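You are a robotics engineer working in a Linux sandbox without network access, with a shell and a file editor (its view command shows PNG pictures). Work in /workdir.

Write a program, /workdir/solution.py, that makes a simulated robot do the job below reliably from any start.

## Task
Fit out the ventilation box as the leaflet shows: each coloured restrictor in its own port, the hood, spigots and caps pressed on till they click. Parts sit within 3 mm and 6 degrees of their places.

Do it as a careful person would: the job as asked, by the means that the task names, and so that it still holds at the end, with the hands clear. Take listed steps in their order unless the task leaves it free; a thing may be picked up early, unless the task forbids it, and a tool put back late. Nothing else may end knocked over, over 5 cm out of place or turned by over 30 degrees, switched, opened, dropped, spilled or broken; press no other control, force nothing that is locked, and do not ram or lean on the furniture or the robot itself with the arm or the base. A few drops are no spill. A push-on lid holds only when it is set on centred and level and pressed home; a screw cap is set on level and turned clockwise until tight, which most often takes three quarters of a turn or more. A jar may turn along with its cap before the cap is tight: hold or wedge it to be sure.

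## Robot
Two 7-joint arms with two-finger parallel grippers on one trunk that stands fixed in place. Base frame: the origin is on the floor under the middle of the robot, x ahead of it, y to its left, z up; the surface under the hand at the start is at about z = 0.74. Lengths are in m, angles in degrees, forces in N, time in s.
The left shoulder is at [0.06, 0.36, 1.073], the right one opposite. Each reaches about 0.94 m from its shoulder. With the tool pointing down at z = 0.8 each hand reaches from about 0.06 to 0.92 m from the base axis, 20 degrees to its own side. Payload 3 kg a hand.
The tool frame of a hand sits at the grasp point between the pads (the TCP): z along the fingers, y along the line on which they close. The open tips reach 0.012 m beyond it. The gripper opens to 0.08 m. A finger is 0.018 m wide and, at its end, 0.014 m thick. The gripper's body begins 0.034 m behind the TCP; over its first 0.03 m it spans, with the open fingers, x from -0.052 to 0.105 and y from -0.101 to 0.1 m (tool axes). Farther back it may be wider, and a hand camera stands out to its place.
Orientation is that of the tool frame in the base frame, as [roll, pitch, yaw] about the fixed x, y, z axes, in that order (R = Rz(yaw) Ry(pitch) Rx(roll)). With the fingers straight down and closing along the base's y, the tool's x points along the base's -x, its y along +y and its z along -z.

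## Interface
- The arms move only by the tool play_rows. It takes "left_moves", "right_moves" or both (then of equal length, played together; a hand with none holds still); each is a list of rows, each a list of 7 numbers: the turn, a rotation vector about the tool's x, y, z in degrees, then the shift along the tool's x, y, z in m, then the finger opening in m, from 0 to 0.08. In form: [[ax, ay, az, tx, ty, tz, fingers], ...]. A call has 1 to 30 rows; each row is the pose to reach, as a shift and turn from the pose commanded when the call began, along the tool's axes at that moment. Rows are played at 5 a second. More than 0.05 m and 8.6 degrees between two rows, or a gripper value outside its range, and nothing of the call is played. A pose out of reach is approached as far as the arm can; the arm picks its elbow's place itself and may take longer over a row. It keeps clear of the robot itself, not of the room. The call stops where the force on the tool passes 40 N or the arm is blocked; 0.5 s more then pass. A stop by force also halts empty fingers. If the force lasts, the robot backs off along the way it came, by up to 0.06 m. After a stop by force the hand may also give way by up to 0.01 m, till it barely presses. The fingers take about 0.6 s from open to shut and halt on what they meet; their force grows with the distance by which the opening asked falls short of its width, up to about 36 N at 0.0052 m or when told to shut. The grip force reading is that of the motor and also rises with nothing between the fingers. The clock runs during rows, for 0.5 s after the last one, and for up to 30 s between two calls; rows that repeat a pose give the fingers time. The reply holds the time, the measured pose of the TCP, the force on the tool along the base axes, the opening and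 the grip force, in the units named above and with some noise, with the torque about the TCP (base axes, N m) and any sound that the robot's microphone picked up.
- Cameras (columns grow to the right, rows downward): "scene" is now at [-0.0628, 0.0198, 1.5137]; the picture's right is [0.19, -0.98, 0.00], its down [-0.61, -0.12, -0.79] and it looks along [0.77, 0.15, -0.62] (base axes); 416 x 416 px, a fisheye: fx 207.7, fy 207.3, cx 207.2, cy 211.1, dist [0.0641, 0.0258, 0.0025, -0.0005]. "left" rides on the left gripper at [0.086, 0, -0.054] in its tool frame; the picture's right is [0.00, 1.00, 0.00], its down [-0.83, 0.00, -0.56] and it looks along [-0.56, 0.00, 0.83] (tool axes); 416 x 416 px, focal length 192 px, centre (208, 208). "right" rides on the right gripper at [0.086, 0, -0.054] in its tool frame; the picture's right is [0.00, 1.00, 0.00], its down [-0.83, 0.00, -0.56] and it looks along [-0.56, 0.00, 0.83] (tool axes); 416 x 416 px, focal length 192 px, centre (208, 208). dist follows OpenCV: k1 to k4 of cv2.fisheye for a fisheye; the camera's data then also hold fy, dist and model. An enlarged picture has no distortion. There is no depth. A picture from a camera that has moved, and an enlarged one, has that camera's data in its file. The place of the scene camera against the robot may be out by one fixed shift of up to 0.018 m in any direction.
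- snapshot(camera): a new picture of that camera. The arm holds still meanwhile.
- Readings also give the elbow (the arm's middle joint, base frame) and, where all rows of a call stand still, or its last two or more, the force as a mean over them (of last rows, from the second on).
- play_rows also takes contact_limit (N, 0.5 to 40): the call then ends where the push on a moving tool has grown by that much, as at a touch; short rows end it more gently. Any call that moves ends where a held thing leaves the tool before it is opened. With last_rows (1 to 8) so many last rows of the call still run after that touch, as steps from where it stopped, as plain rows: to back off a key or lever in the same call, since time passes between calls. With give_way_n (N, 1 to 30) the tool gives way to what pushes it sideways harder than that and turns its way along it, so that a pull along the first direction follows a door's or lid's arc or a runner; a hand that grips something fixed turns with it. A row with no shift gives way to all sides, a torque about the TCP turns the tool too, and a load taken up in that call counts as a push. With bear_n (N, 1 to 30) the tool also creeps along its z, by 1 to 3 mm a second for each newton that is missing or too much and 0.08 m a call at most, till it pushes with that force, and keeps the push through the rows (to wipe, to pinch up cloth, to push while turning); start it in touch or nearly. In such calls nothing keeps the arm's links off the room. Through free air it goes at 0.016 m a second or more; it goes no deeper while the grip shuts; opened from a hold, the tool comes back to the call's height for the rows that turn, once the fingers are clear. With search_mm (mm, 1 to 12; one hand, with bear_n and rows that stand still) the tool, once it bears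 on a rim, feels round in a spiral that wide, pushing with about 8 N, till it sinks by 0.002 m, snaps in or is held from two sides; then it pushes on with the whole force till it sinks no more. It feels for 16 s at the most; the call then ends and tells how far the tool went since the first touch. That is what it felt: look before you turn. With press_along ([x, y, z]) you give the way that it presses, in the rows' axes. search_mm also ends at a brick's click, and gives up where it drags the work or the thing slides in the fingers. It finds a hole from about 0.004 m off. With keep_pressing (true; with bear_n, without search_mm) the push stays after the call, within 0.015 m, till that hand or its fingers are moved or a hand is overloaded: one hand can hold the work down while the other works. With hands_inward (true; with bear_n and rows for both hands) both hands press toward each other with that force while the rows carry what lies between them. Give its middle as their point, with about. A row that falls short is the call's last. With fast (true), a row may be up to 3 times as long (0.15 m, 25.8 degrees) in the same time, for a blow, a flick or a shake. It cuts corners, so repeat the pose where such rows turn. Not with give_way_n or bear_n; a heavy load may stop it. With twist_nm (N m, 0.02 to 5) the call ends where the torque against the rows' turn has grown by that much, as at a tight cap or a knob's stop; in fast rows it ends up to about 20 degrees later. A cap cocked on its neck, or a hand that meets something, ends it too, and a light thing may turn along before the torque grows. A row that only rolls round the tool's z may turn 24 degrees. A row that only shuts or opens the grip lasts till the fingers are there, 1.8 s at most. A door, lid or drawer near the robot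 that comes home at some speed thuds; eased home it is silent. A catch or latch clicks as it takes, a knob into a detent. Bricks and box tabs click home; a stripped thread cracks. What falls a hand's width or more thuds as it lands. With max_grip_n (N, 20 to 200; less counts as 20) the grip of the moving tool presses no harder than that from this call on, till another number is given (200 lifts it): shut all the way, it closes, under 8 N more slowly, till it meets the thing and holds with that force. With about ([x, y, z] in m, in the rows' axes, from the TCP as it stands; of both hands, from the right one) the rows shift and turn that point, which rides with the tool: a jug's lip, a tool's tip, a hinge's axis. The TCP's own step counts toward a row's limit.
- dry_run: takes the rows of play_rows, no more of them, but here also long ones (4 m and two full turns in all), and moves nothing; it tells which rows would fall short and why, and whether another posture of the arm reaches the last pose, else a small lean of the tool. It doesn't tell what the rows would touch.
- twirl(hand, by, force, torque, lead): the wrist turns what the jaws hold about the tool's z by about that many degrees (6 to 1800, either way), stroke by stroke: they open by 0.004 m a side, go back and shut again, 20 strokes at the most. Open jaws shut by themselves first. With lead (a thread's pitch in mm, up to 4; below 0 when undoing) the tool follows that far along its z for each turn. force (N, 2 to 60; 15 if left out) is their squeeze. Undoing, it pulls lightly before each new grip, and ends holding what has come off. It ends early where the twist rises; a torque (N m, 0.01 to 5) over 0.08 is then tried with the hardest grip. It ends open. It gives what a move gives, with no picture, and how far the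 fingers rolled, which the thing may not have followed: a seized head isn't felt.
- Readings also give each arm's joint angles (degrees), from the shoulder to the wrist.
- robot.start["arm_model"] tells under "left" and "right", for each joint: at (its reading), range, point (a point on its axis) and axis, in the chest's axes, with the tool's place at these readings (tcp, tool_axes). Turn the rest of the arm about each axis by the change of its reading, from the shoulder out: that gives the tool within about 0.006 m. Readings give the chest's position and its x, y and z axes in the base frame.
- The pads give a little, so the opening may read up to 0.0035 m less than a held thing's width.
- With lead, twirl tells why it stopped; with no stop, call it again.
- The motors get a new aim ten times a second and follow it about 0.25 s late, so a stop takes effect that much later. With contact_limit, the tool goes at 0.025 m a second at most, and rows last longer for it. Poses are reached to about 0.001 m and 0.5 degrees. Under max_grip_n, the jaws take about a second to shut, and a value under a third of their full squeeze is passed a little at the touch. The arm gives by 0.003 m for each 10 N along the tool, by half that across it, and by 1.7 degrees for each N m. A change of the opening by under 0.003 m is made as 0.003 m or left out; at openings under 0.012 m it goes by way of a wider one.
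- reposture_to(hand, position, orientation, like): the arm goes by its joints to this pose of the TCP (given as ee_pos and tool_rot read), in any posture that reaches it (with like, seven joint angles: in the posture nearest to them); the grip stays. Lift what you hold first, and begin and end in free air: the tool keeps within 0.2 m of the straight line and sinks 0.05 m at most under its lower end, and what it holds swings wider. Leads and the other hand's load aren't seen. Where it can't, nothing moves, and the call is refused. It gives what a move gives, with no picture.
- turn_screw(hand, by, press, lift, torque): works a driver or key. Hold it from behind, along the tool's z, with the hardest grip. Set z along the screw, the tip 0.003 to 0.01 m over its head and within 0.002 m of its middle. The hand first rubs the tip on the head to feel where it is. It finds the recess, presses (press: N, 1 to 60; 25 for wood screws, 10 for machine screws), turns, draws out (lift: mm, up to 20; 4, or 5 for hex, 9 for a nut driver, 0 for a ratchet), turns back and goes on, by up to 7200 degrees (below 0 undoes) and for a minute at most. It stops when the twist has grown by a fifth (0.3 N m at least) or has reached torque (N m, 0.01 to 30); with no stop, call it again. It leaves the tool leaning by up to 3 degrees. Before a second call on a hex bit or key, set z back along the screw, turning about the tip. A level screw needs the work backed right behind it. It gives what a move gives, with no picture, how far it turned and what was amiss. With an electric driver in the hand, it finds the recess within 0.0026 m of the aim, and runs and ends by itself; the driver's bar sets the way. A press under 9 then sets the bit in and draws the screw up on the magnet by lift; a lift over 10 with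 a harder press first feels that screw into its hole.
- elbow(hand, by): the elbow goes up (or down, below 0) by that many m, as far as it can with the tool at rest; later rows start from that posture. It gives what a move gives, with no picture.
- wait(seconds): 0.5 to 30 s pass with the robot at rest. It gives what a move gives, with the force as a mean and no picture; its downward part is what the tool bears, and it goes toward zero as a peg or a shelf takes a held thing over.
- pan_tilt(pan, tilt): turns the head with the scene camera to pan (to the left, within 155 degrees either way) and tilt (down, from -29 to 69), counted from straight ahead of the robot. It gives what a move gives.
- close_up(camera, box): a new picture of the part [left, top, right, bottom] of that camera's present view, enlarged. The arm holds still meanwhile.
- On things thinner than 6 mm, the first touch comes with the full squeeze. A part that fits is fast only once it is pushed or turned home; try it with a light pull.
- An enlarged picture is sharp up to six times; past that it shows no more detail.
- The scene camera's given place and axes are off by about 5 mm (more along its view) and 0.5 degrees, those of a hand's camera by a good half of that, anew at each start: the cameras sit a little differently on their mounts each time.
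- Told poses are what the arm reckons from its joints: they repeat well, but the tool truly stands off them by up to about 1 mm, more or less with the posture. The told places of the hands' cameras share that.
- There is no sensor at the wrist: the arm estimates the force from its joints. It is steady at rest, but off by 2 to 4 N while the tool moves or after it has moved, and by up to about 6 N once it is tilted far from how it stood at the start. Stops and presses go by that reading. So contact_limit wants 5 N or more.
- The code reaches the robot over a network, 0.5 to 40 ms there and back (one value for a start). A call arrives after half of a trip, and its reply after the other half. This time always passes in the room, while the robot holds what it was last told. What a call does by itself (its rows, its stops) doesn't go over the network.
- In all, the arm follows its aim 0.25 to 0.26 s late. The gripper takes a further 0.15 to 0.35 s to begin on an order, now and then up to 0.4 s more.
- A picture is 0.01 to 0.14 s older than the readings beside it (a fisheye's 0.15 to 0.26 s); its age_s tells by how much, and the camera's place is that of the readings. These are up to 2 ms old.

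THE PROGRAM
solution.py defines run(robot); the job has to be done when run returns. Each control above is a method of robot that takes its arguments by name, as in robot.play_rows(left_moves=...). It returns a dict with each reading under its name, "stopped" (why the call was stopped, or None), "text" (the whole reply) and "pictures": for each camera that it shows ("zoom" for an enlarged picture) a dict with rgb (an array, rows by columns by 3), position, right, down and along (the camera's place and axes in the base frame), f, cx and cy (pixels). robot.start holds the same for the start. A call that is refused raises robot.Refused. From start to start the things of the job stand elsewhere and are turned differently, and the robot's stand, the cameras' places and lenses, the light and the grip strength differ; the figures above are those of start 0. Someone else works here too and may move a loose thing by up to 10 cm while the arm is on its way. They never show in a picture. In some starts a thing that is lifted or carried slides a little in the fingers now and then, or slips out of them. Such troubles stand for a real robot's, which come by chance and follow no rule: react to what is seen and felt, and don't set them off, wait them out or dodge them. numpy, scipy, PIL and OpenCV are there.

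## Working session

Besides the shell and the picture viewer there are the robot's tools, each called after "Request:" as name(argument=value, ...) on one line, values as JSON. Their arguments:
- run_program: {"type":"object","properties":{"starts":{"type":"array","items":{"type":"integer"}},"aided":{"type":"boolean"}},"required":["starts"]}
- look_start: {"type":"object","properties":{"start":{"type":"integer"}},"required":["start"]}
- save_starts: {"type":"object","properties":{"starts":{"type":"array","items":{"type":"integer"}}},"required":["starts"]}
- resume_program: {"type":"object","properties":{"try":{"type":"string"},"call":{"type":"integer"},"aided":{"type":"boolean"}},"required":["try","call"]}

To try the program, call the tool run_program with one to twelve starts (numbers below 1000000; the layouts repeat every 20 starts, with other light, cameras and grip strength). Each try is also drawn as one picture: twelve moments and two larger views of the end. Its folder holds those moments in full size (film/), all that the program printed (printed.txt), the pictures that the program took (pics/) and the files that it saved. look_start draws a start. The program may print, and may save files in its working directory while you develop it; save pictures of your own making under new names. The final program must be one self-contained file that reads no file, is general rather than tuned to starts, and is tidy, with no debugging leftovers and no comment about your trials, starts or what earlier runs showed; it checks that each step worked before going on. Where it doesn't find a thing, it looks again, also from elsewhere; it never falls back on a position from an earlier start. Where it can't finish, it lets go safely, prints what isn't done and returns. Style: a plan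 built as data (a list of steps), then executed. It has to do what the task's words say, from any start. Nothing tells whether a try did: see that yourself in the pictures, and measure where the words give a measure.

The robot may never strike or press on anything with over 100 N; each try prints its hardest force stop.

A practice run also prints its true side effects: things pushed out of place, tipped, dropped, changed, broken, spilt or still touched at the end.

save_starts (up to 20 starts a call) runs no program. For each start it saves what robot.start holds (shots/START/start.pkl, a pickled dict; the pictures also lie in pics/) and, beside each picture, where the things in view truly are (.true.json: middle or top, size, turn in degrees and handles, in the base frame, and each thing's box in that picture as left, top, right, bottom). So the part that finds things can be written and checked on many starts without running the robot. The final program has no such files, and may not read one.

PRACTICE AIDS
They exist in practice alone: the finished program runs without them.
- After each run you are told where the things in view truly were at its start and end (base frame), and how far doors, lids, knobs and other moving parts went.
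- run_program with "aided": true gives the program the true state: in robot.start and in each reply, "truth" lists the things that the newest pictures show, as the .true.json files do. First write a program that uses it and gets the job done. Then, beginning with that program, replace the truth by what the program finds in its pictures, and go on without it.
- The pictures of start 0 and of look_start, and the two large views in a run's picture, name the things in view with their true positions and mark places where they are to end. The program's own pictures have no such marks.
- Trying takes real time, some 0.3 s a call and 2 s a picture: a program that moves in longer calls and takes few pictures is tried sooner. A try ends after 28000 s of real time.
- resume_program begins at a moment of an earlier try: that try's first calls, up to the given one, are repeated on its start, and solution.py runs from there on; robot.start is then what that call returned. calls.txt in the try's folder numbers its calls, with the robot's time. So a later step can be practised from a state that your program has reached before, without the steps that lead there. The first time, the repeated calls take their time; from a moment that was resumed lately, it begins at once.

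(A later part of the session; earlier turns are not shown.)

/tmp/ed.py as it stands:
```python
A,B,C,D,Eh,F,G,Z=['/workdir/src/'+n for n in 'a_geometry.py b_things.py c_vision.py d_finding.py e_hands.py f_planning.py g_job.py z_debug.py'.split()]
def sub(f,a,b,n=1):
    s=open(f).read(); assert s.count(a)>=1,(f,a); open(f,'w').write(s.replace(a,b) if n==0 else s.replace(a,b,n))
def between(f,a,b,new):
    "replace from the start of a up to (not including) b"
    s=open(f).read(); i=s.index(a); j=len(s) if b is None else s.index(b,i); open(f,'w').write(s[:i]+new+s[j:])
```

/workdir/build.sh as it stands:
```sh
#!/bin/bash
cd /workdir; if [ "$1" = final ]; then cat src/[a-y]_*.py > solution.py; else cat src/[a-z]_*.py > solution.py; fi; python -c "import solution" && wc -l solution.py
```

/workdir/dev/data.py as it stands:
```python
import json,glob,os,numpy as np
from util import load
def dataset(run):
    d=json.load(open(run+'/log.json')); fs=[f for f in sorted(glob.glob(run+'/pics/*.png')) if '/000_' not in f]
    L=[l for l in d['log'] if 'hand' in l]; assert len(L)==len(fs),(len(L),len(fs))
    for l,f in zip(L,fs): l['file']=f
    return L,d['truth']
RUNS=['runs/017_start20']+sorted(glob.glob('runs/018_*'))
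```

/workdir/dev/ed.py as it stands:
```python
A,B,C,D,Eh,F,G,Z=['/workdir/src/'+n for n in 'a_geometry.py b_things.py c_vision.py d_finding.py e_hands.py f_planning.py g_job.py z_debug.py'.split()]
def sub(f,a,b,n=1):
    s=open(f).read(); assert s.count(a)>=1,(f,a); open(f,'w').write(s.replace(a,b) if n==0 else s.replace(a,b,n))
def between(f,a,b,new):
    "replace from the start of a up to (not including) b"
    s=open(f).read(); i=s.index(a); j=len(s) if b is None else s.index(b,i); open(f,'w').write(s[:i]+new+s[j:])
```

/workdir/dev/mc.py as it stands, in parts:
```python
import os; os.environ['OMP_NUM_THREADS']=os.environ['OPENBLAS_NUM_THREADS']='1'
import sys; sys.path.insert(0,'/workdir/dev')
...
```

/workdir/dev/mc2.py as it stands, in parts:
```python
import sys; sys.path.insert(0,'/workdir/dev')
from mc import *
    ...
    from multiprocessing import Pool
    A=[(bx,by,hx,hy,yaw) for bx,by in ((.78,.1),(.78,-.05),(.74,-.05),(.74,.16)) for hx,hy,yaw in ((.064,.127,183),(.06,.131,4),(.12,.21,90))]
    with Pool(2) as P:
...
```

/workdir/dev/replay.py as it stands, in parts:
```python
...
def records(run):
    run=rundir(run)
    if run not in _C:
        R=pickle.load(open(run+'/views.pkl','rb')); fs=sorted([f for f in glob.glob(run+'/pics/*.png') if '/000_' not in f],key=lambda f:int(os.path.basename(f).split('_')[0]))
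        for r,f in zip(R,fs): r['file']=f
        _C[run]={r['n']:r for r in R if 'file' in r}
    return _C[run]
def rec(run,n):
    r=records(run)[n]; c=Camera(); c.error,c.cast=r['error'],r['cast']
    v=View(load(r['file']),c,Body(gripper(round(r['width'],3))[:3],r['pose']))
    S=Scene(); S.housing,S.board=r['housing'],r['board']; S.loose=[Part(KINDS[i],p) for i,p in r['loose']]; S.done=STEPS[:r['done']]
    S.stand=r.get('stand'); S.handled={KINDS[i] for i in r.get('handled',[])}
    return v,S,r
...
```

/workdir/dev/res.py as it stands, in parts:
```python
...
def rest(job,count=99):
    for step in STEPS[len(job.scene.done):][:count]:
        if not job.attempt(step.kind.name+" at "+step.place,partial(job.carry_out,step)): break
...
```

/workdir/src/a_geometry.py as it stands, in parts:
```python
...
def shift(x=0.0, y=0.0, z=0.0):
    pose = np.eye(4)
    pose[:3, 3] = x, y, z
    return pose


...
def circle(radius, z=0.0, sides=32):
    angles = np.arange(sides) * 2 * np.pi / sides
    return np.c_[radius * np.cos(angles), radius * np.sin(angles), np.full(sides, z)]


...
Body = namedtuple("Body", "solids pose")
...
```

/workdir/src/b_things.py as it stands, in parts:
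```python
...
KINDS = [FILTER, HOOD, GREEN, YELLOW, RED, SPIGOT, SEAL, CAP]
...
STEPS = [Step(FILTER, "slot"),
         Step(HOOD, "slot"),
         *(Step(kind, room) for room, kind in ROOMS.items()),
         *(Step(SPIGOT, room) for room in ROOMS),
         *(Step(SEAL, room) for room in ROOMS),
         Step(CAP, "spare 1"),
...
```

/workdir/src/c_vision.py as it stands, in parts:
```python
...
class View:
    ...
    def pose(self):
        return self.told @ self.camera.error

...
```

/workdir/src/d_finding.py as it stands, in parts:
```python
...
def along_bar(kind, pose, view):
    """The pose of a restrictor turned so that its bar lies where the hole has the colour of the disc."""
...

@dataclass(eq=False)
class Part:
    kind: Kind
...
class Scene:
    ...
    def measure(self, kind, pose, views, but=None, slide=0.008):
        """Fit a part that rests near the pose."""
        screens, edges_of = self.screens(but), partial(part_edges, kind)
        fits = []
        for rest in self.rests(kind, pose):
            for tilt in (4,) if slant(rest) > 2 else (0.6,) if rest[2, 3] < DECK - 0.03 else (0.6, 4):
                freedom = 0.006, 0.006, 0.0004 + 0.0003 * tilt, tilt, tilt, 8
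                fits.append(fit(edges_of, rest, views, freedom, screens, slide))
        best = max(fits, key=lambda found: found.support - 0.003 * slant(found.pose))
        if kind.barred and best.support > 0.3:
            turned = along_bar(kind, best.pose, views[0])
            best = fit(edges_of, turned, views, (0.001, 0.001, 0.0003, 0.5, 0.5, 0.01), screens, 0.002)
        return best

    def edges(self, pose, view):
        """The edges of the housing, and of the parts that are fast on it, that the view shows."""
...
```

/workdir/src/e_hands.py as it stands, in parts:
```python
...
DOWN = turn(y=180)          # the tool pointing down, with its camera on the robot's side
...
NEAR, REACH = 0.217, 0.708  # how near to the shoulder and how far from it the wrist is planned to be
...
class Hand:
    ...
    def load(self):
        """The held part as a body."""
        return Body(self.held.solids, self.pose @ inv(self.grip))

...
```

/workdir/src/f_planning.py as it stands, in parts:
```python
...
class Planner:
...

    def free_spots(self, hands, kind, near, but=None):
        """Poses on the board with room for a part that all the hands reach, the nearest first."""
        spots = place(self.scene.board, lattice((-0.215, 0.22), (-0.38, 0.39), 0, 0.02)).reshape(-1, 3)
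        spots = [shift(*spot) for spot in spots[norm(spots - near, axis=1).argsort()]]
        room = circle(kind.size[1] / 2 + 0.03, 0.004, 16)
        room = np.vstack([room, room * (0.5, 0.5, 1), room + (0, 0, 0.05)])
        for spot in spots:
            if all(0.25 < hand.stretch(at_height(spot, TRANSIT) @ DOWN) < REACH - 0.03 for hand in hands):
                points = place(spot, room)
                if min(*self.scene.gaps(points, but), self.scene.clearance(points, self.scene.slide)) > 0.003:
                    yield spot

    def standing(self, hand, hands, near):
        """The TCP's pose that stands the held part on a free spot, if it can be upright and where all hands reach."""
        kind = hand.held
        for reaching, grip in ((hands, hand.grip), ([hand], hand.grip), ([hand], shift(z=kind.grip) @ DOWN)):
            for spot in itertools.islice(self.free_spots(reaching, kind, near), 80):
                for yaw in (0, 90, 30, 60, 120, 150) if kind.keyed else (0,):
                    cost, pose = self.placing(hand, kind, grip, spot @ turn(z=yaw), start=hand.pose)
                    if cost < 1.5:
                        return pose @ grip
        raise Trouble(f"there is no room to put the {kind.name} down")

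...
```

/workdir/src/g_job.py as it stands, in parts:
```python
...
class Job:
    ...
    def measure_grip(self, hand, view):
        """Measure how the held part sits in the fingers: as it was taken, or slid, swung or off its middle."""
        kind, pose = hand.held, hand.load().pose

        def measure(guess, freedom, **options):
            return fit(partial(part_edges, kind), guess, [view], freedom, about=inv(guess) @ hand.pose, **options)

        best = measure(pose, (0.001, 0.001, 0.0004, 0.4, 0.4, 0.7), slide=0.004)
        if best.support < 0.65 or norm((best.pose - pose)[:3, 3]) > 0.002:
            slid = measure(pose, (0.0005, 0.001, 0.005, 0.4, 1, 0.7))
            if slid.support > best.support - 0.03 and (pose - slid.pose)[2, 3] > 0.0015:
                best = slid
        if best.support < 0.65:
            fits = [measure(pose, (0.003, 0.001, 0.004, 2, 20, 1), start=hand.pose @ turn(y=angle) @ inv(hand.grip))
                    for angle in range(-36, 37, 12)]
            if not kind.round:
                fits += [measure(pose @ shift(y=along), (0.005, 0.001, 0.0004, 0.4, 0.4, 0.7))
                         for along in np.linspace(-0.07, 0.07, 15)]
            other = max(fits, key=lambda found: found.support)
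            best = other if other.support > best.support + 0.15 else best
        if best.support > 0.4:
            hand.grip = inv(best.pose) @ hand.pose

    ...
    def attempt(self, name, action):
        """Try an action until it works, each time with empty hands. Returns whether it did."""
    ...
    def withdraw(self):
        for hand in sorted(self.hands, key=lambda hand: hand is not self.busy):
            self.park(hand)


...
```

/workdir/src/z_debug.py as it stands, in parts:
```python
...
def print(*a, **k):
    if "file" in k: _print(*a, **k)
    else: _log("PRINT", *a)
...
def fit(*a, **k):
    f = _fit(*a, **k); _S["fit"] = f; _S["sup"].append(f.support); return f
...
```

```bash
cd /workdir && cat > /tmp/e.py <<'E'
import sys; sys.path.insert(0,'/workdir/dev')
from ed import *
sub(F,'def free_spots(self, hands, kind, near, but=None):','def free_spots(self, hands, kind, near, but=None, margin=0.03):')
sub(F,'room = circle(kind.size[1] / 2 + 0.03, 0.004, 16)','room = circle(kind.size[1] / 2 + margin, 0.004, 16)')
sub(F,'''< REACH - 0.03 for hand in hands)''','''< REACH - margin for hand in hands)''')
sub(F,'''        for reaching, grip in ((hands, hand.grip), ([hand], hand.grip), ([hand], shift(z=kind.grip) @ DOWN)):
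            for spot in itertools.islice(self.free_spots(reaching, kind, near), 80):
''','''        wishes = [(hands, hand.grip, 0.03), ([hand], hand.grip, 0.03), ([hand], hand.grip, 0.012),
                  ([hand], shift(z=kind.grip) @ DOWN, 0.012)]
        for reaching, grip, margin in wishes:
            for spot in itertools.islice(self.free_spots(reaching, kind, near, margin=margin), 80):
''')
E
python /tmp/e.py && sed -i 's/,(.12,.21,90))/)/' dev/mc2.py && ./build.sh && time python dev/mc2.py; grep -n "STEP\|nearer\|cal " runs/030_start163/log.txt | head -5; grep -n "STEP\|nearer\|cal \|discover" runs/031_start195/log.txt | head -6
```

```text
1681 solution.py
((0.78, 0.1, 0.064, 0.127, 183), array([-116.,   -4.]), 3.0, ['gre', 'red']) 110 -3 ['seal/bed 2 r3.0', 'seal/study r3.0', 'cap/spare 2 d2.9']
((0.78, 0.1, 0.06, 0.131, 4), array([-152.,   -8.]), 2.6, ['gre', 'red']) 142 -4 ['seal/bed 1 r3.1', 'seal/bed 2 r3.0', 'cap/spare 2 d3.4']
((0.78, -0.05, 0.064, 0.127, 183), array([-160.,   -4.]), 2.8, ['gre', 'red']) 143 -6 ['cap/spare 2 d3.0']
((0.78, -0.05, 0.06, 0.131, 4), array([-160.,    8.]), 2.0, ['gre', 'red', 'cap']) 180 28 ['filt/slot dinf', 'seal/bed 1 r4.0', 'cap/spare 2 d2.6']
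((0.74, -0.05, 0.064, 0.127, 183), array([-116.,    0.]), 2.3, ['gre', 'red']) 105 -4 ['cap/spare 2 d3.0']
((0.74, -0.05, 0.06, 0.131, 4), array([-160.,   -8.]), 2.2, ['gre', 'red']) 142 -3 ['seal/bed 1 r3.2', 'cap/spare 2 d3.5']
((0.74, 0.16, 0.064, 0.127, 183), array([-68.,   0.]), 2.3, ['gre', 'red']) 64 -3 []
((0.74, 0.16, 0.06, 0.131, 4), array([-100.,   -4.]), 2.3, ['gre', 'red']) 94 -4 ['cap/spare 2 r3.9']
1:  21.5 cal right 3 [-1.4  1.1 -4.   0.1 -0.2 -0.1] [783.2 246.1]
2:  38.2 cal left 3 [-1.6 -2.1 -1.   0.  -0.1 -0. ] [781.7 246. ]
8:  83.0 nearer 45.7 -> 8.4 [ 35.  -13.8   0.3  -0.    0.    1. ]
9:  83.0 STEP #32 filter slot
22: 108.7 STEP #54 hood slot
1:  20.4 cal right 3 [ 1.6  0.6  6.  -0.2  0.1  0. ] [713.8 251.7]
2:  36.4 cal left 3 [-0.3 -2.3 -7.6 -0.2  0.1  0.1] [713.3 253.8]
3:  36.4   #23 discover ['fil', 'hoo', 'gre', 'yel', 'yel', 'red', 'spi', 'spi', 'spi', 'spi', 'sea', 'sea', 'sea', 'sea', 'cap', 'cap'] missing []
8:  79.6 nearer 13.9 -> 1.3 [-11.3   6.9   0.1  -0.   -0.   -0.6]
9:  79.6 STEP #32 filter slot
22: 106.6 STEP #57 hood slot
real	1m38.114s
user	3m5.193s
sys	0m0.253s
```

```bash
cd /workdir && cat > /tmp/g1.py <<'E'
def go(job,robot):
    old=job.overreach; job.overreach=lambda H: old(H)+0.085
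    job.attempt("nearer",job.bring_nearer); rest(job,4); job.withdraw()
E
python dev/res.py 030_start163 25 /tmp/g1.py
```

```text
left 0 None
```

Request:
resume_program(try="030_start163", call=25)

```text
start 163: the program ran to its end; ended at 382 s after 251 calls; force stops 0; side effects: none; picture: runs/034_start163/film.png
truly, at the start (base frame, m): air distribution housing middle [0.782, 0.246, 0.793], turned -175.0 degrees; pleated filter middle [0.651, 0.378, 0.785], turned -89.0 degrees; green flow restrictor middle [0.495, 0.257, 0.76], turned -84.0 degrees; yellow flow restrictor middle [0.473, 0.105, 0.76], turned -168.0 degrees; red flow restrictor middle [0.665, 0.511, 0.76], turned 17.0 degrees; yellow flow restrictor middle [0.476, 0.177, 0.76], turned -106.0 degrees; blue duct seal middle [0.503, 0.012, 0.754], turned -82.0 degrees; blue duct seal middle [0.579, -0.332, 0.752], turned 108.0 degrees; blue duct seal middle [0.686, 0.024, 0.754], turned 173.0 degrees; blue duct seal middle [0.735, -0.299, 0.754], turned -71.0 degrees; orange filter hood middle [0.554, 0.45, 0.759], turned 120.0 degrees; black duct spigot middle [0.499, -0.11, 0.774], turned -124.0 degrees; black duct spigot middle [0.524, -0.195, 0.774], turned -89.0 degrees; black duct spigot middle [0.476, -0.284, 0.774], turned -6.0 degrees; black duct spigot middle [0.666, -0.093, 0.774], turned -92.0 degrees; white blanking cap middle [0.512, 0.355, 0.757], turned -89.0 degrees
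truly, at the end (base frame, m): air distribution housing middle [0.644, 0.246, 0.793], turned -175.0 degrees; yellow flow restrictor middle [0.466, 0.103, 0.76], turned -167.0 degrees; yellow flow restrictor middle [0.515, 0.189, 0.84], turned -174.0 degrees; blue duct seal middle [0.495, 0.011, 0.754], turned -81.0 degrees; blue duct seal middle [0.576, -0.333, 0.752], turned 110.0 degrees; blue duct seal middle [0.679, 0.025, 0.754], turned 173.0 degrees; blue duct seal middle [0.73, -0.298, 0.754], turned -71.0 degrees; orange filter hood middle [0.751, 0.256, 0.84], turned 5.0 degrees; black duct spigot middle [0.493, -0.111, 0.774], turned -124.0 degrees; black duct spigot middle [0.519, -0.196, 0.774], turned -88.0 degrees; black duct spigot middle [0.471, -0.286, 0.774], turned -5.0 degrees; black duct spigot middle [0.659, -0.093, 0.774], turned -92.0 degrees; white blanking cap middle [0.727, 0.458, 0.757], turned -144.0 degrees; white blanking cap middle [0.558, 0.539, 0.757], turned -89.0 degrees
done 4
```

```bash
cd /workdir && cut -c1-170 runs/034_start163/log.txt | grep -v "feel\|closed\|grip \| w 0" | head -60
```

```text
   0.0  #0 take left cost 0.1 lean 0 [497. 258. 749.] relay
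  78.5   #5 measure 0.96/0.48 [-2.5 -0.9  0.7] slant 1 vs truth 
 100.0  #17 take left cost 0.1 lean 0 [476. 179. 749.] relay
 105.7   #23 measure 0.87/0.33 [-1.6 -1.3  0.3] slant 1 vs truth 
 126.0  #35 take left cost 0.4 lean 0 [511. 355. 749.] relay
 133.2   #39 measure 0.99/0.18 [ 0.1 -0.2  0.1] slant 1 vs truth 
 158.6   #54 track 0.86/1.20 [ 0.4 -0.5 -0.3 -0.  -0.   0.2] z -0.4
 175.2   #62 track 0.86/1.31 [-0.5  0.6  0.1  0.   0.2  0.7] z -0.2
 175.2 nearer 130.7 -> -5.1 [137.3 -11.5  -0.2  -0.    0.    0.6]
 175.2 STEP #62 filter slot
 175.2  #62 take left cost 1.2 lean 0 [650. 380. 749.] 
 177.8   #65 measure 0.82/0.30 [-9.4 -1.6 -0.2] slant 0 vs truth 
 191.3   #75 track 0.51/1.05 [ 0.2 -0.4  0.4  0.  -0.  -0.1] z 0.2
 192.4   #77 track 0.50/0.85 [ 0.1  0.1 -0.2  0.  -0.   0. ] z -0.1
 201.7   #87 sits 1.00/0.22 [-0.4  0.4 -0.1  0.3 -0.2  0. ] True vs truth  
 201.7 STEP #87 hood slot
 201.7  #87 take left cost 0.7 lean 0 [552. 451. 749.] 
 207.8   #91 measure 0.80/0.34 [-0.1  4.2  0.1] slant 0 vs truth 
 221.3   #100 track 0.66/1.06 [-0.  -0.1  0.3  0.1 -0.   0. ] z 0.2
 222.5   #102 track 0.62/0.56 [ 0.  -0.  -0.3  0.  -0.   0. ] z -0.0
 229.0   #110 track 0.66/1.08 [-0.5  0.3  0.2  0.   0.  -0. ] z 0.1
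 230.2   #112 track 0.64/0.59 [ 0.4 -0.3 -0.3  0.1 -0.  -0. ] z -0.2
 247.6   #131 track 0.66/1.07 [-0.2  0.1  0.3  0.1 -0.   0. ] z 0.2
 248.8   #133 track 0.63/0.59 [ 0.4 -0.2 -0.4  0.  -0.  -0. ] z -0.2
 265.3 PRINT hood at slot: the hood does not go into its place
 278.1 STEP #156 hood slot
 278.1  #156 take left cost 0.6 lean 0 [498. 453. 749.] 
 279.2   #158 measure 0.72/0.34 [0.8 1.3 0.1] slant 0 vs truth 
 290.4   #166 track 0.65/1.09 [-0.3  0.2  0.4  0.1 -0.   0.1] z 0.1
 291.6   #168 track 0.62/0.55 [-0.   0.  -0.2  0.1 -0.  -0.1] z -0.1
 300.2   #179 track 0.68/1.07 [-0.2  0.3  0.4  0.1 -0.   0.1] z 0.4
 302.0   #181 track 0.67/0.55 [ 0.4 -0.6 -0.5  0.1 -0.  -0. ] z -0.1
 312.9   #192 press True [ 1 -1  7]-0.2 [-3  0 16]-0.4 [ 2 -0 20]-1.3 [ 4 -3 -1]-1.3
 316.0 STEP #194 green restrictor lounge
 316.0  #194 take left cost 1.4 lean 0 [568.  74. 749.] 
 324.8   #200 measure 0.88/0.48 [-7.7 -0.8  0.1] slant 0 vs truth 
 339.6   #209 track 0.71/1.99 [ 0.2  0.4 -0.   0.1  0.   0. ] z -0.2
 340.9   #211 track 0.75/1.05 [ 0.1 -0.5 -0.9  0.1 -0.1  0. ] z -1.1
 348.3   #220 sits 0.95/0.12 [-0.   0.3  0.2  0.   0.1 -0.1] True vs truth  
 351.0   #223 bar 0
 351.0 STEP #223 yellow restrictor bed 1
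 351.0  #223 take left cost 0.5 lean 0 [590.  -5. 749.] 
 356.5   #228 measure 0.90/0.32 [-8.4  0.1  0.1] slant 0 vs truth 
 367.4   #236 track 0.87/0.96 [-0.5 -0.1  1.   0.1  0.  -0. ] z -0.1
 368.6   #238 track 0.86/0.24 [ 0.4 -0.3  0.1  0.1 -0.   0. ] z 0.1
 375.8   #247 sits 0.98/0.07 [-1.2  0.5  0.1 -0.1  0.2  0.8] True vs truth  
 378.4   #250 bar 0
 382.2 END cpu 14 done 4
```

View /workdir/runs/034_start163/film.png

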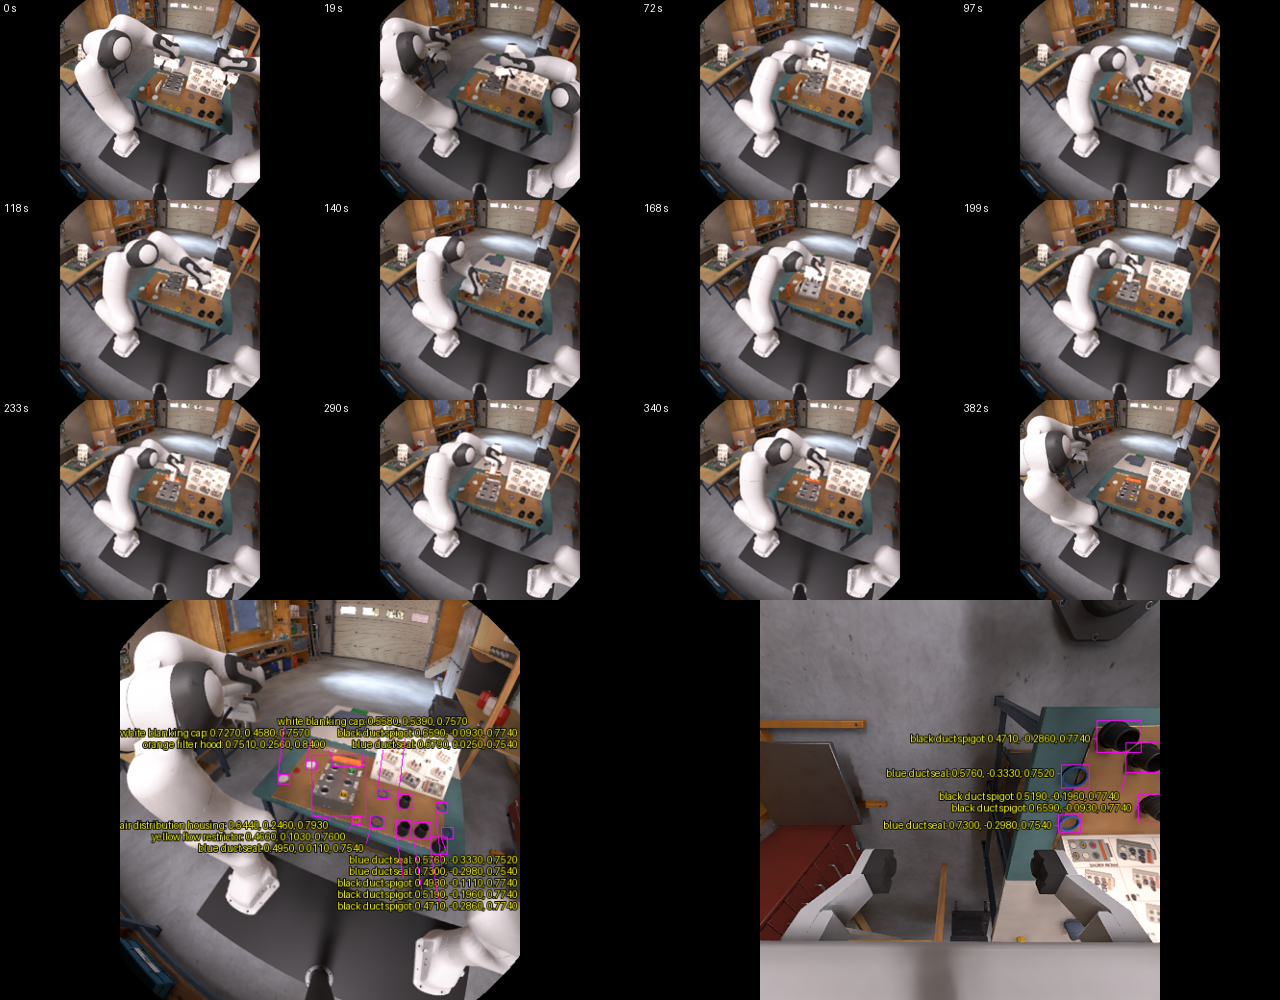

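```bash
cd /workdir && cut -c1-170 runs/034_start163/log.txt | sed -n '/STEP #87/,/STEP #194/p'; grep -c "hood" runs/03[01]*/log.txt | head -0; for f in runs/03[01]*/log.txt; do echo -n "$(basename $(dirname $f)): "; sed -n '/STEP.*hood/,/STEP.*green/p' $f | grep -c "feel"; done | tr '\n' ' '
```

```text
 201.7 STEP #87 hood slot
 201.7  #87 take left cost 0.7 lean 0 [552. 451. 749.] 
 207.8   #91 measure 0.80/0.34 [-0.1  4.2  0.1] slant 0 vs truth 
 213.2   #95 feel from [ 0.2 -0.5] to [-0.1  0.3 -0. ] F [-0.7  0.3 -0.7]
 214.7   closed 0.0252
 216.0   w 0.0252 twist 65 q [ -4  23  -6 136   6  21  15]
 221.3   #100 grip 0.73 [ 0.1 -0.6  0.3  0.  -0.6  0.1] w 0.0253 vs truth 
 221.3   #100 track 0.66/1.06 [-0.  -0.1  0.3  0.1 -0.   0. ] z 0.2
 222.5   #102 grip 0.67 [ 0.2  0.   0.2  0.  -0.3 -0.1] w 0.0253 vs truth 
 222.5   #102 track 0.62/0.56 [ 0.  -0.  -0.3  0.  -0.   0. ] z -0.0
 222.5   #103 grip 0.65,0.76 [ 0.2  0.6  3.6 -0.   0.7 -0.1] w 0.0253 vs truth 
 226.1   #106 feel from [-0.3  0.1] to [ 1.   0.1 14.5] F [-1.7 -0.3 -1. ]
 229.0   #110 grip 0.68 [ 0.4  0.1 -0.   0.  -0.  -0.1] w 0.0253 vs truth 
 229.0   #110 track 0.66/1.08 [-0.5  0.3  0.2  0.   0.  -0. ] z 0.1
 230.2   #112 grip 0.75 [ 0.2 -0.1 -0.3 -0.   0.5 -0.2] w 0.0253 vs truth 
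 230.2   #112 track 0.64/0.59 [ 0.4 -0.3 -0.3  0.1 -0.  -0. ] z -0.2
 230.2   #113 grip 0.75 [ 0.3  0.1  0.1  0.  -0.4  0.3] w 0.0253 vs truth 
 233.2   #115 feel from [0.3 0.1] to [ 1.2  0.8 14.8] F [-0.3  0.1  0.5]
 238.4   #120 feel from [-0.   0.4] to [ 0.9  0.5 14.7] F [ 0.4 -0.7 -0.5]
 244.7   #127 feel from [0.7 0.2] to [ 0.8 -0.  15. ] F [-0.9 -0.7 -0.9]
 247.6   #131 grip 0.68 [ 0.2 -0.2 -0.   0.  -0.2 -0.2] w 0.0253 vs truth 
 247.6   #131 track 0.66/1.07 [-0.2  0.1  0.3  0.1 -0.   0. ] z 0.2
 248.8   #133 grip 0.76 [ 0.1 -0.4 -0.4  0.   0.5 -0.2] w 0.0253 vs truth 
 248.8   #133 track 0.63/0.59 [ 0.4 -0.2 -0.4  0.  -0.  -0. ] z -0.2
 248.8   #134 grip 0.75 [ 0.6  0.1  0.1  0.  -0.4  0.3] w 0.0253 vs truth 
 251.8   #136 feel from [ 0.1 -0.2] to [ 0.6 -0.9 15.3] F [ 0.4  0.2 -0.4]
 256.0   #140 feel from [-0.2  0.1] to [ 0.7 -0.8 15.5] F [-0.5  0.6 -1.1]
 260.0   #144 feel from [ 0.4 -0.1] to [ 0.3 -0.2 15.5] F [ 0.3 -0.3 -0.8]
 263.5   #147 feel from [-0.3  0.2] to [-0.1  0.2 15.2] F [ 0.7  0.1 -0.6]
 265.3 PRINT hood at slot: the hood does not go into its place
 274.1   #153 feel from [ 0.2 -0.2] to [ 0.1  0.4 -0. ] F [ 0.5 -0.1 -1.4]
 275.6   #154 feel from [0.1 0.4] to [ 0.3 -0.1  0.6] F [ 0.2 -0.7 -1.4]
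 278.1 STEP #156 hood slot
 278.1  #156 take left cost 0.6 lean 0 [498. 453. 749.] 
 279.2   #158 measure 0.72/0.34 [0.8 1.3 0.1] slant 0 vs truth 
 283.9   #161 feel from [-0.2 -0. ] to [-0.2  0.1 -0.3] F [ 0.3 -0.1 -0.7]
 285.3   closed 0.0252
 286.6   w 0.0252 twist -57 q [-18  18   5 146  -6  16 -97]
 290.4   #166 grip 0.76 [ 0.1 -1.1  0.3  0.  -0.6 -0.1] w 0.0252 vs truth 
 290.4   #166 track 0.65/1.09 [-0.3  0.2  0.4  0.1 -0.   0.1] z 0.1
 291.6   #168 grip 0.70 [ 0.4  0.1  0.2 -0.  -0.2  0. ] w 0.0252 vs truth 
 291.6   #168 track 0.62/0.55 [-0.   0.  -0.2  0.1 -0.  -0.1] z -0.1
 291.6   #169 grip 0.64,0.75 [ 0.1  0.4  2.9 -0.   0.3 -0.1] w 0.0252 vs truth 
 297.2   #175 feel from [-0.3  0.1] to [ 0.3 -0.9 15.9] F [ 0.5 -0.4 -0.6]
 300.2   #179 grip 0.65,0.64,0.96 [ 6.6 -0.4 -1.   0.3 -1.   0.3] w 0.0252 vs truth 
 300.2   #179 track 0.68/1.07 [-0.2  0.3  0.4  0.1 -0.   0.1] z 0.4
 302.0   #181 grip 0.88 [ 0.  -0.3 -0.3 -0.   0.5 -0.1] w 0.0252 vs truth 
 302.0   #181 track 0.67/0.55 [ 0.4 -0.6 -0.5  0.1 -0.  -0. ] z -0.1
 302.0   #182 grip 0.84 [ 0.4  0.6  0.1  0.   0.2 -0.1] w 0.0252 vs truth 
 308.6   #188 feel from [ 0.5 -0.2] to [0.1 0.3 2.5] F [-0.7 -0.3 -0.5]
 312.9   #192 press True [ 1 -1  7]-0.2 [-3  0 16]-0.4 [ 2 -0 20]-1.3 [ 4 -3 -1]-1.3
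 316.0 STEP #194 green restrictor lounge
030_start162: 5 030_start163: 3 030_start164: 2 030_start169: 2 030_start170: 2 030_start171: 2 030_start172: 2 030_start176: 2 030_start177: 2 030_start178: 2 031_start180: 2 031_start181: 2 031_start185: 14 031_start186: 2 031_start187: 2 031_start188: 2 031_start191: 2 031_start193: 2 031_start194: 5 031_start195: 5 031_start198: 2 031_start199: 2 
```

```bash
cd /workdir && cat dev/replay.py | head -70; python dev/replay.py 034_start163 3 91 100 103 158 179 182
```

```text
import sys; sys.path.insert(0,'/workdir/dev')
from core import *
import pickle
def rundir(run): return run if '/' in run else sorted(glob.glob('/workdir/runs/'+run+'*'))[0]
_C={}
def records(run):
    run=rundir(run)
    if run not in _C:
        R=pickle.load(open(run+'/views.pkl','rb')); fs=sorted([f for f in glob.glob(run+'/pics/*.png') if '/000_' not in f],key=lambda f:int(os.path.basename(f).split('_')[0]))
        for r,f in zip(R,fs): r['file']=f
        _C[run]={r['n']:r for r in R if 'file' in r}
    return _C[run]
def rec(run,n):
    r=records(run)[n]; c=Camera(); c.error,c.cast=r['error'],r['cast']
    v=View(load(r['file']),c,Body(gripper(round(r['width'],3))[:3],r['pose']))
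    S=Scene(); S.housing,S.board=r['housing'],r['board']; S.loose=[Part(KINDS[i],p) for i,p in r['loose']]; S.done=STEPS[:r['done']]
    S.stand=r.get('stand'); S.handled={KINDS[i] for i in r.get('handled',[])}
    return v,S,r
if __name__=='__main__':
    ims=[]
    for a in sys.argv[3:]:
        run,n=(a.split(':') if ':' in a else (sys.argv[1],a))
        R=records(run); n=min(R,key=lambda k:abs(k-int(n))); im=cv2.resize(load(R[n]['file'])['rgb'],(416,416)); cv2.putText(im,str(n),(3,15),0,.5,(255,255,0)); ims.append(im)
    s=float(os.environ.get('SC',.75)); show(cv2.resize(grid(ims,int(sys.argv[2])),None,fx=s,fy=s,interpolation=cv2.INTER_AREA))
```

View /tmp/a.png

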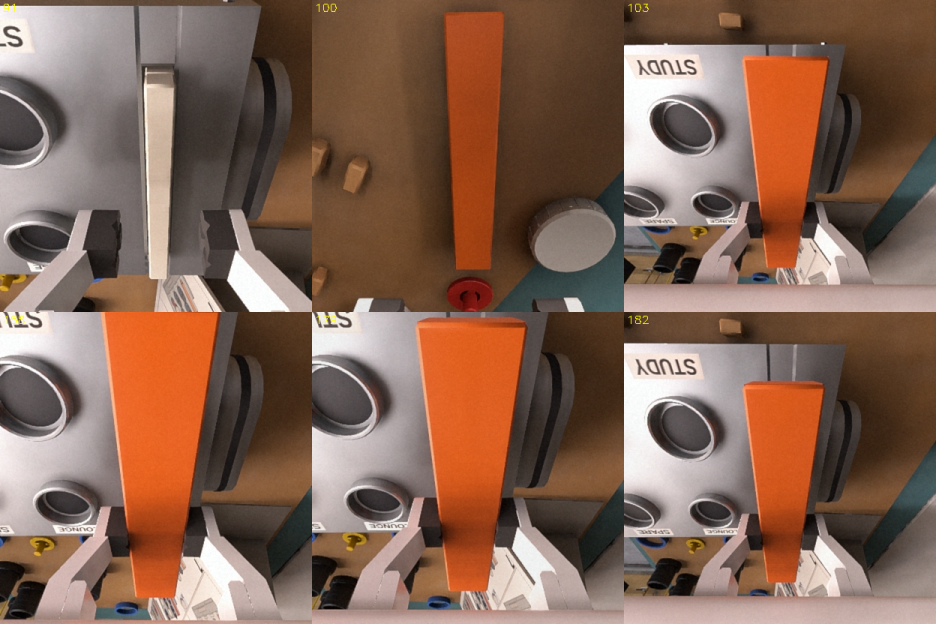

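```bash
cd /workdir && sed -i 's/for r,f in zip(R,fs): r\[.file.\]=f/for r,f in zip(R[::-1],fs[::-1]): r["file"]=f/' dev/replay.py && cat dev/ov.py; cat dev/core.py | head -40; ls runs/034_start163/pics/*.png | wc -l; python -c "
import pickle; R=pickle.load(open('runs/034_start163/views.pkl','rb')); print(len(R),[r['n'] for r in R])"; ls runs/034_start163/pics/*.png | xargs -n1 basename | tr '\n' ' '
```

```text
# overlay of pre-grasp measures: ov.py cols run:n ...
import sys; sys.path.insert(0,'/workdir/dev')
from replay import *
ims=[]
for a in sys.argv[2:]:
    run,n=a.split(':'); v,S,r=rec(run,int(n))
    if r['by']=='look_past_load':
        v.screens=[Body(KINDS[r['held']].solids,r['pose']@inv(r['grip']))]; print(S.track(v,STEPS[r['done']].place)); ims.append(overlay(v,S.edges,S.housing,k=1)); continue
    if r['held'] is not None:
        K=KINDS[r['held']]; f=fit(partial(part_edges,K),r['pose']@inv(r['grip']),[v],(.0012,.001,.0004,.4,.4,.7),slide=.004,about=r['grip']); print(f.support); ims.append(overlay(v,partial(part_edges,K),f.pose,k=1)); continue
    if r['by'] in('sits','see_home'):
        st=STEPS[r['done']]; f=fit(partial(part_edges,st.kind),S.housing@seat_of(st),[v],(.001,.001,.0003,.5,.5,4),S.screens(),.003); print(f.support); ims.append(overlay(v,partial(part_edges,st.kind),f.pose,S.screens(),k=1)); continue
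    ctr=[v.project(place(p.pose,(0,0,p.kind.size[2]/2)))[0] for p in S.loose]
    p=S.loose[int(np.argmin(norm(np.array(ctr)-208,axis=1)))]
    f=S.measure(p.kind,p.pose,[v],p); print(f.support,slant(f.pose)); ims.append(overlay(v,partial(part_edges,p.kind),f.pose,S.screens(p),k=1))
s=float(os.environ.get('SC',1)); show(cv2.resize(grid(ims,int(sys.argv[1])),None,fx=s,fy=s,interpolation=cv2.INTER_AREA))
import glob,json,sys,os,time
sys.path.insert(0,'/workdir/dev')
for _f in sorted(glob.glob('/workdir/src/[a-y]_*.py')): exec(compile(open(_f).read(),_f,'exec'))
from util import load, show
from data import dataset, RUNS
np.set_printoptions(precision=2,suppress=True,linewidth=170)
def tool_pose(l):
    T=shift(*l['pos']); T[:3,:3]=Rotation.from_euler('xyz',l['rot'],degrees=True).as_matrix(); return T
def views_of(run):
    L,T=dataset(run); cams={h:Camera() for h in('left','right')}
    for l in L: l['view']=View(load(l['file']),cams[l['hand']],Body(gripper(0.08)[:3],tool_pose(l)))
    for h in cams: cams[h].balance([l['view'] for l in L if l['hand']==h and l['tag']=='over'])
    return L,T,cams
def kind_of(t):
    n=t['name']
    for k in KINDS:
        if (k.name.split()[0] in n) if 'restr' in k.name else n.endswith(k.name): return k
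def true_housing(T):
    t=[t for t in T if 'housing' in t['name']][0]; return shift(*t['centre'][:2],DECK)@turn(z=t['yaw'])
def true_pose(t):
    return shift(*t['centre'])@turn(z=t['yaw'])@shift(z=-t['size'][2]/2)
def overlay(view,edges_of,pose,bodies=(),k=2,box=None):
    im=cv2.resize(view.rgb,None,fx=k,fy=k,interpolation=cv2.INTER_CUBIC).clip(0,255).astype('u1')
    e=edges_of(pose,view); e=pick_edges(e,view.shows(place(pose,e.points),bodies))
    if len(e.points)>5:
        out,clear=match(e,view,.001,0)
        for p,o,c,g in zip(e.pixels,out,clear,e.grain):
            x,y=(p*k).astype(int); im[y:y+1+(k>2),x:x+1+(k>2)]=(0,255,0) if c>.15 and abs(o)*g<.0005+.35*g else (255,0,255)
    return im
def grid(ims,n):
    ims=list(ims)
    while len(ims)%n: ims.append(ims[0]*0)
    return np.vstack([np.hstack(ims[i:i+n]) for i in range(0,len(ims),n)])
def calibrated(run):
    import pickle
    L,T,cams=views_of(run); f=run+'/cal.pkl'
    if os.path.exists(f): H,e=pickle.load(open(f,'rb'))
    else:
        H=[calibrate(cams[h],[l['view'] for l in L if l['tag']=='cal' and l['hand']==h],true_housing(T)) for h in cams]; print([(x-true_housing(T))[:2,3]*1000 for x in H]); H=H[0]; e={h:c.error for h,c in cams.items()}; pickle.dump((H,e),open(f,'wb'))
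    for h in cams: cams[h].error=e[h]
44
43 [2, 5, 20, 23, 39, 54, 62, 65, 75, 77, 78, 87, 91, 100, 102, 103, 110, 112, 113, 131, 133, 134, 158, 166, 168, 169, 179, 181, 182, 197, 200, 209, 211, 212, 220, 223, 225, 228, 236, 238, 239, 247, 250]
032_left.png 034_zoom.png 038_zoom.png 057_zoom.png 060_zoom.png 080_zoom.png 098_left.png 107_left.png 111_zoom.png 122_left.png 124_left.png 125_zoom.png 135_zoom.png 139_zoom.png 150_left.png 152_left.png 153_zoom.png 160_left.png 162_left.png 163_zoom.png 183_left.png 185_left.png 186_zoom.png 212_zoom.png 221_left.png 223_left.png 224_zoom.png 234_left.png 236_left.png 237_zoom.png 254_zoom.png 257_zoom.png 267_left.png 269_left.png 270_zoom.png 278_zoom.png 281_zoom.png 283_zoom.png 286_zoom.png 295_left.png 297_left.png 298_zoom.png 306_zoom.png 310_zoom.png 
```

```bash
cd /workdir && R=034_start163; SC=0.8 python dev/ov.py 3 $R:91 $R:103 $R:113 $R:158 $R:169 $R:182
```

```text
0.800524934383202 0.23546719496858184
0.640625
0.7542857142857143
0.7190721649484536 0.018101235842080603
0.6656050955414012
0.8620689655172413
```

View /tmp/a.png

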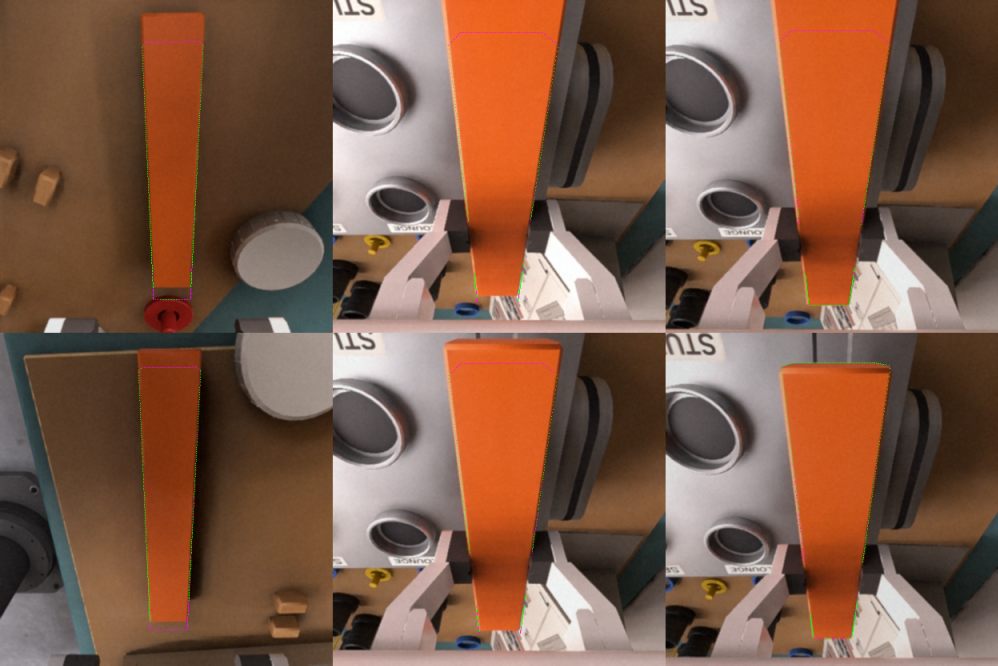

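```bash
cd /workdir && cat > /tmp/e.py <<'E'
import sys; sys.path.insert(0,'/workdir/dev')
from ed import *
sub(D,'''@dataclass(eq=False)
class Part:''','''def along_length(kind, found, measure):
    """The sides of a long part fit wherever it lies along them: measure it from other places along them too."""
    if kind.round or not 0.3 < found.support < 0.9:
        return found
    other = max((measure(found.pose @ shift(y=along)) for along in np.arange(-0.06, 0.061, 0.006)),
                key=lambda other: (other.support - 0.5) * other.length)
    return other if other.support > found.support + 0.04 else found


@dataclass(eq=False)
class Part:''')
sub(D,'''        if kind.barred and best.support > 0.3:
            turned = along_bar(kind, best.pose, views[0])
            best = fit(edges_of, turned, views, (0.001, 0.001, 0.0003, 0.5, 0.5, 0.01), screens, 0.002)
        return best
''','''        if kind.barred and best.support > 0.3:
            turned = along_bar(kind, best.pose, views[0])
            return fit(edges_of, turned, views, (0.001, 0.001, 0.0003, 0.5, 0.5, 0.01), screens, 0.002)
        return along_length(kind, best, partial(fit, edges_of, views=views, bodies=screens, slide=0.004,
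                                                freedom=(0.002, 0.004, 0.0004, 0.5, 0.5, 2)))
''')
sub(G,'''        if best.support < 0.65 or norm((best.pose - pose)[:3, 3]) > 0.002:
            slid = measure(pose, (0.0005, 0.001, 0.005, 0.4, 1, 0.7))
''','''        best = along_length(kind, best, partial(measure, freedom=(0.004, 0.001, 0.0004, 0.4, 0.4, 0.7), slide=0.004))
        if best.support < 0.65 or norm((best.pose - pose)[:3, 3]) > 0.002:
            slid = measure(pose, (0.0005, 0.001, 0.005, 0.4, 1, 0.7))
''')
sub(G,'''            if not kind.round:
                fits += [measure(pose @ shift(y=along), (0.005, 0.001, 0.0004, 0.4, 0.4, 0.7))
                         for along in np.linspace(-0.07, 0.07, 15)]
''','')
E
python /tmp/e.py; cat > /tmp/t.py <<'E'
import os; os.environ['OMP_NUM_THREADS']=os.environ['OPENBLAS_NUM_THREADS']='1'
import sys; sys.path.insert(0,'/workdir/dev')
from replay import *
cv2.setNumThreads(1)
class H: 
    def load(s): return Body(s.held.solids,s.pose@inv(s.grip))
def one(run):
    out=[]
    R=records(run); first={}
    for n,r in R.items():
        if r['done']>1: break
        v,S,r=rec(run,n)
        if r['by']=='inspect' and r['loose']:
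            K=STEPS[r['done']].kind; p=[p for p in S.loose if p.kind is K]
            if not p: continue
            p=p[0]; t=time.time(); f0=S.measure(K,p.pose,[v],p); t=time.time()-t
            res=[S.measure(K,p.pose@shift(y=a),[v],p) for a in (-.03,-.011,.011,.03)]
            out.append('M%s%d %.2f(%.0f) '%(K.name[0],n,f0.support,(inv(p.pose)@f0.pose)[1,3]*1000)+','.join('%.0f'%((inv(f0.pose)@f.pose)[1,3]*1000) for f in res))
        elif r['held'] is not None and first.get(r['held'],0)<3:
            first[r['held']]=first.get(r['held'],0)+1
            ps=[]
            for a in (0,-.02,-.008,.008,.02):
                h=H(); h.held=KINDS[r['held']]; h.pose=r['pose']; h.grip=shift(y=-a)@r['grip']; Job.measure_grip(None,h,v); ps.append(h.load().pose)
            b=r['pose']@inv(r['grip'])
            out.append('G%s%d (%.0f,z%.0f) '%(h.held.name[0],n,*((inv(b)@ps[0])[1:3,3]*1000))+','.join('%.0f'%((inv(ps[0])@p)[1,3]*1000) for p in ps[1:]))
    return os.path.basename(run),out
if __name__=='__main__':
    from multiprocessing import Pool
    with Pool(2) as P:
        for r,o in P.imap(one,sorted(glob.glob('/workdir/runs/031*'))+glob.glob('/workdir/runs/034*')+glob.glob('/workdir/runs/030_start16[23]')): print(r[4:],' | '.join(o).replace('-0','0').replace(' 0,0,0,0',' ok'),flush=True)
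E
time python /tmp/t.py
```

```text
start180 Mf25 0.93(0) 0,-1,0,0 | Gf33 (0,z0) 0,53,68,20 | Gf35 (0,z0) 0,53,68,20 | Gf36 (60,z0) -20,-8,8,14 | Mh46 0.98(0) ok | Gh54 (0,z0) 0,-6,68,68 | Gh56 (0,z0) 0,-6,68,69 | Gh57 (0,z0) 0,-6,8,20
start181 Mf25 0.91(0) 0,-1,0,0 | Gf33 (0,z0) 0,53,68,74 | Gf35 (0,z0) 0,53,68,18 | Gf36 (60,z0) -20,-8,7,8 | Mh49 0.98(-1) ok | Gh59 (1,z0) 0,0,62,20 | Gh61 (0,z0) 0,0,62,20 | Gh62 (0,z0) 0,-4,8,20
start185 Mf25 0.89(0) ok | Gf33 (0,z0) 0,52,68,18 | Gf35 (0,z0) 0,52,68,18 | Gf36 (0,z0) 41,52,68,74 | Mh47 0.99(2) ok | Gh55 (56,z-1) -16,0,12,12 | Gh57 (55,z0) -15,0,13,13 | Gh58 (55,z0) -15,0,0,0 | Mh120 0.95(54) -17,0,0,0 | Mh123 0.98(53) -22,0,0,0 | Mh125 1.00(53) -22,0,0,0 | Mh127 0.98(53) -23,0,0,0 | Mh129 1.00(53) -22,0,0,0 | Mh141 0.98(0) ok
start186 Mf25 0.87(1) 0,0,0,29 | Gf33 (1,z0) 0,0,67,20 | Gf35 (0,z0) 0,0,8,21 | Gf36 (0,z0) 0,53,68,20 | Mh55 1.00(1) ok | Gh63 (1,z0) 0,-6,68,68 | Gh65 (0,z0) 0,-6,69,69 | Gh66 (0,z0) 0,-6,8,20
start187 Mf25 0.99(0) ok | Gf33 (0,z0) 0,0,68,21 | Gf35 (0,z0) 0,0,68,21 | Gf36 (0,z0) 0,52,68,80 | Mh47 0.96(0) ok | Gh55 (0,z0) ok | Gh57 (0,z0) ok | Gh58 (0,z0) 0,0,68,20
start188 Mf25 0.88(0) 0,-2,0,30 | Gf33 (-1,z0) 0,53,8,63 | Gf35 (0,z0) 0,52,68,62 | Gf36 (0,z0) 40,52,62,20 | Mh45 0.99(-1) ok | Gh53 (0,z0) 0,53,51,20 | Gh55 (0,z0) 0,53,56,20 | Gh56 (0,z0) 0,53,8,20
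start191 Mf26 0.90(-1) ok | Gf34 (1,z0) 0,0,-1,18 | Gf36 (0,z0) 0,53,7,18 | Gf37 (0,z0) 0,53,68,20 | Mh50 0.95(0) ok | Gh58 (0,z0) 0,0,68,0 | Gh60 (0,z0) 0,0,68,20 | Gh61 (0,z0) 0,53,8,20
start193 Mf49 0.97(1) ok | Gf57 (0,z0) 0,0,68,21 | Gf59 (0,z0) 0,0,68,21 | Gf60 (0,z0) 0,53,67,74 | Mh70 1.00(-4) 0,-5,-1,35 | Mh73 0.99(-5) 0,0,-1,-1 | Gh82 (1,z0) 0,-7,67,73 | Gh84 (0,z0) 0,-6,68,74 | Gh85 (0,z0) 0,-6,8,20
start194 Mf25 0.16(-1) -28,-1,13,32 | Mf28 0.10(2) -27,-11,9,31 | Mf32 0.92(0) ok | Gf40 (1,z0) 0,52,68,18 | Gf42 (0,z0) 0,53,68,19 | Gf43 (0,z0) 40,53,68,68 | Mh52 0.99(2) ok | Mh61 0.94(-1) ok | Mh70 0.98(0) ok | Gh78 (0,z0) -20,0,0,0 | Gh80 (1,z0) 0,0,1,0 | Gh81 (0,z0) -20,-6,1,0
start195 Mf35 0.94(2) -1,-1,-1,-1 | Gf45 (1,z0) 0,0,6,18 | Gf47 (0,z0) 0,0,8,24 | Gf48 (0,z0) 41,53,68,20 | Mh61 0.96(1) ok | Mh72 0.98(1) ok | Mh83 0.95(1) ok | Gh91 (1,z0) ok | Gh93 (0,z0) ok | Gh94 (0,z0) 0,0,1,0
start198 Mf27 0.97(2) 0,-4,0,0 | Gf35 (0,z0) 40,52,68,68 | Gf37 (0,z0) 41,53,69,69 | Gf38 (0,z0) 41,53,62,68 | Mh50 0.95(0) 0,0,0,28 | Gh58 (0,z0) 0,52,62,20 | Gh60 (0,z0) 0,53,62,20 | Gh61 (0,z0) 41,-4,8,20
start199 Mf25 0.93(0) ok | Gf33 (0,z0) 0,52,68,18 | Gf35 (0,z0) 0,52,67,19 | Gf36 (0,z0) 40,53,67,62 | Mh49 0.91(-1) 0,0,0,29 | Gh57 (1,z0) 0,-7,61,19 | Gh59 (0,z0) 0,0,62,20 | Gh60 (0,z0) 0,-5,8,20
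start163 Mf2 0.00(0) -30,-11,11,30 | Mf5 0.00(0) -30,-11,11,30 | Mf20 0.00(0) -30,-11,11,30 | Mf23 0.00(0) -30,-11,11,30 | Mf39 0.83(1) -31,-12,0,27 | Mf65 0.89(52) -19,-2,0,-3 | Gf75 (1,z0) ok | Gf77 (0,z0) ok | Gf78 (0,z0) ok | Mh91 0.99(10) 0,0,0,21 | Gh100 (60,z-2) -49,-49,-49,8 | Gh102 (60,z-1) -49,-8,-49,14 | Gh103 (60,z-1) -50,-50,-51,-40 | Mh158 0.93(9) ok
start162 Mf26 0.93(-2) ok | Gf34 (1,z0) 0,0,7,19 | Gf36 (0,z0) 0,0,8,20 | Gf37 (0,z0) 0,53,68,20 | Mh47 0.99(0) ok | Gh55 (-2,z0) 4,4,70,70 | Gh57 (0,z0) 5,5,68,74 | Gh58 (0,z0) 5,5,68,20
start163 Mf35 0.86(2) 0,0,0,28 | Gf46 (0,z0) -4,-8,1,-4 | Gf48 (1,z0) 0,-8,-9,-9 | Gf49 (-6,z0) ok | Mh58 1.00(1) ok | Mh71 0.99(-1) ok | Gh79 (0,z0) 0,0,0,-42 | Gh81 (0,z0) -38,-39,-43,-43 | Gh82 (0,z0) -20,-39,-36,0
real	2m24.877s
user	4m34.286s
sys	0m1.432s
```

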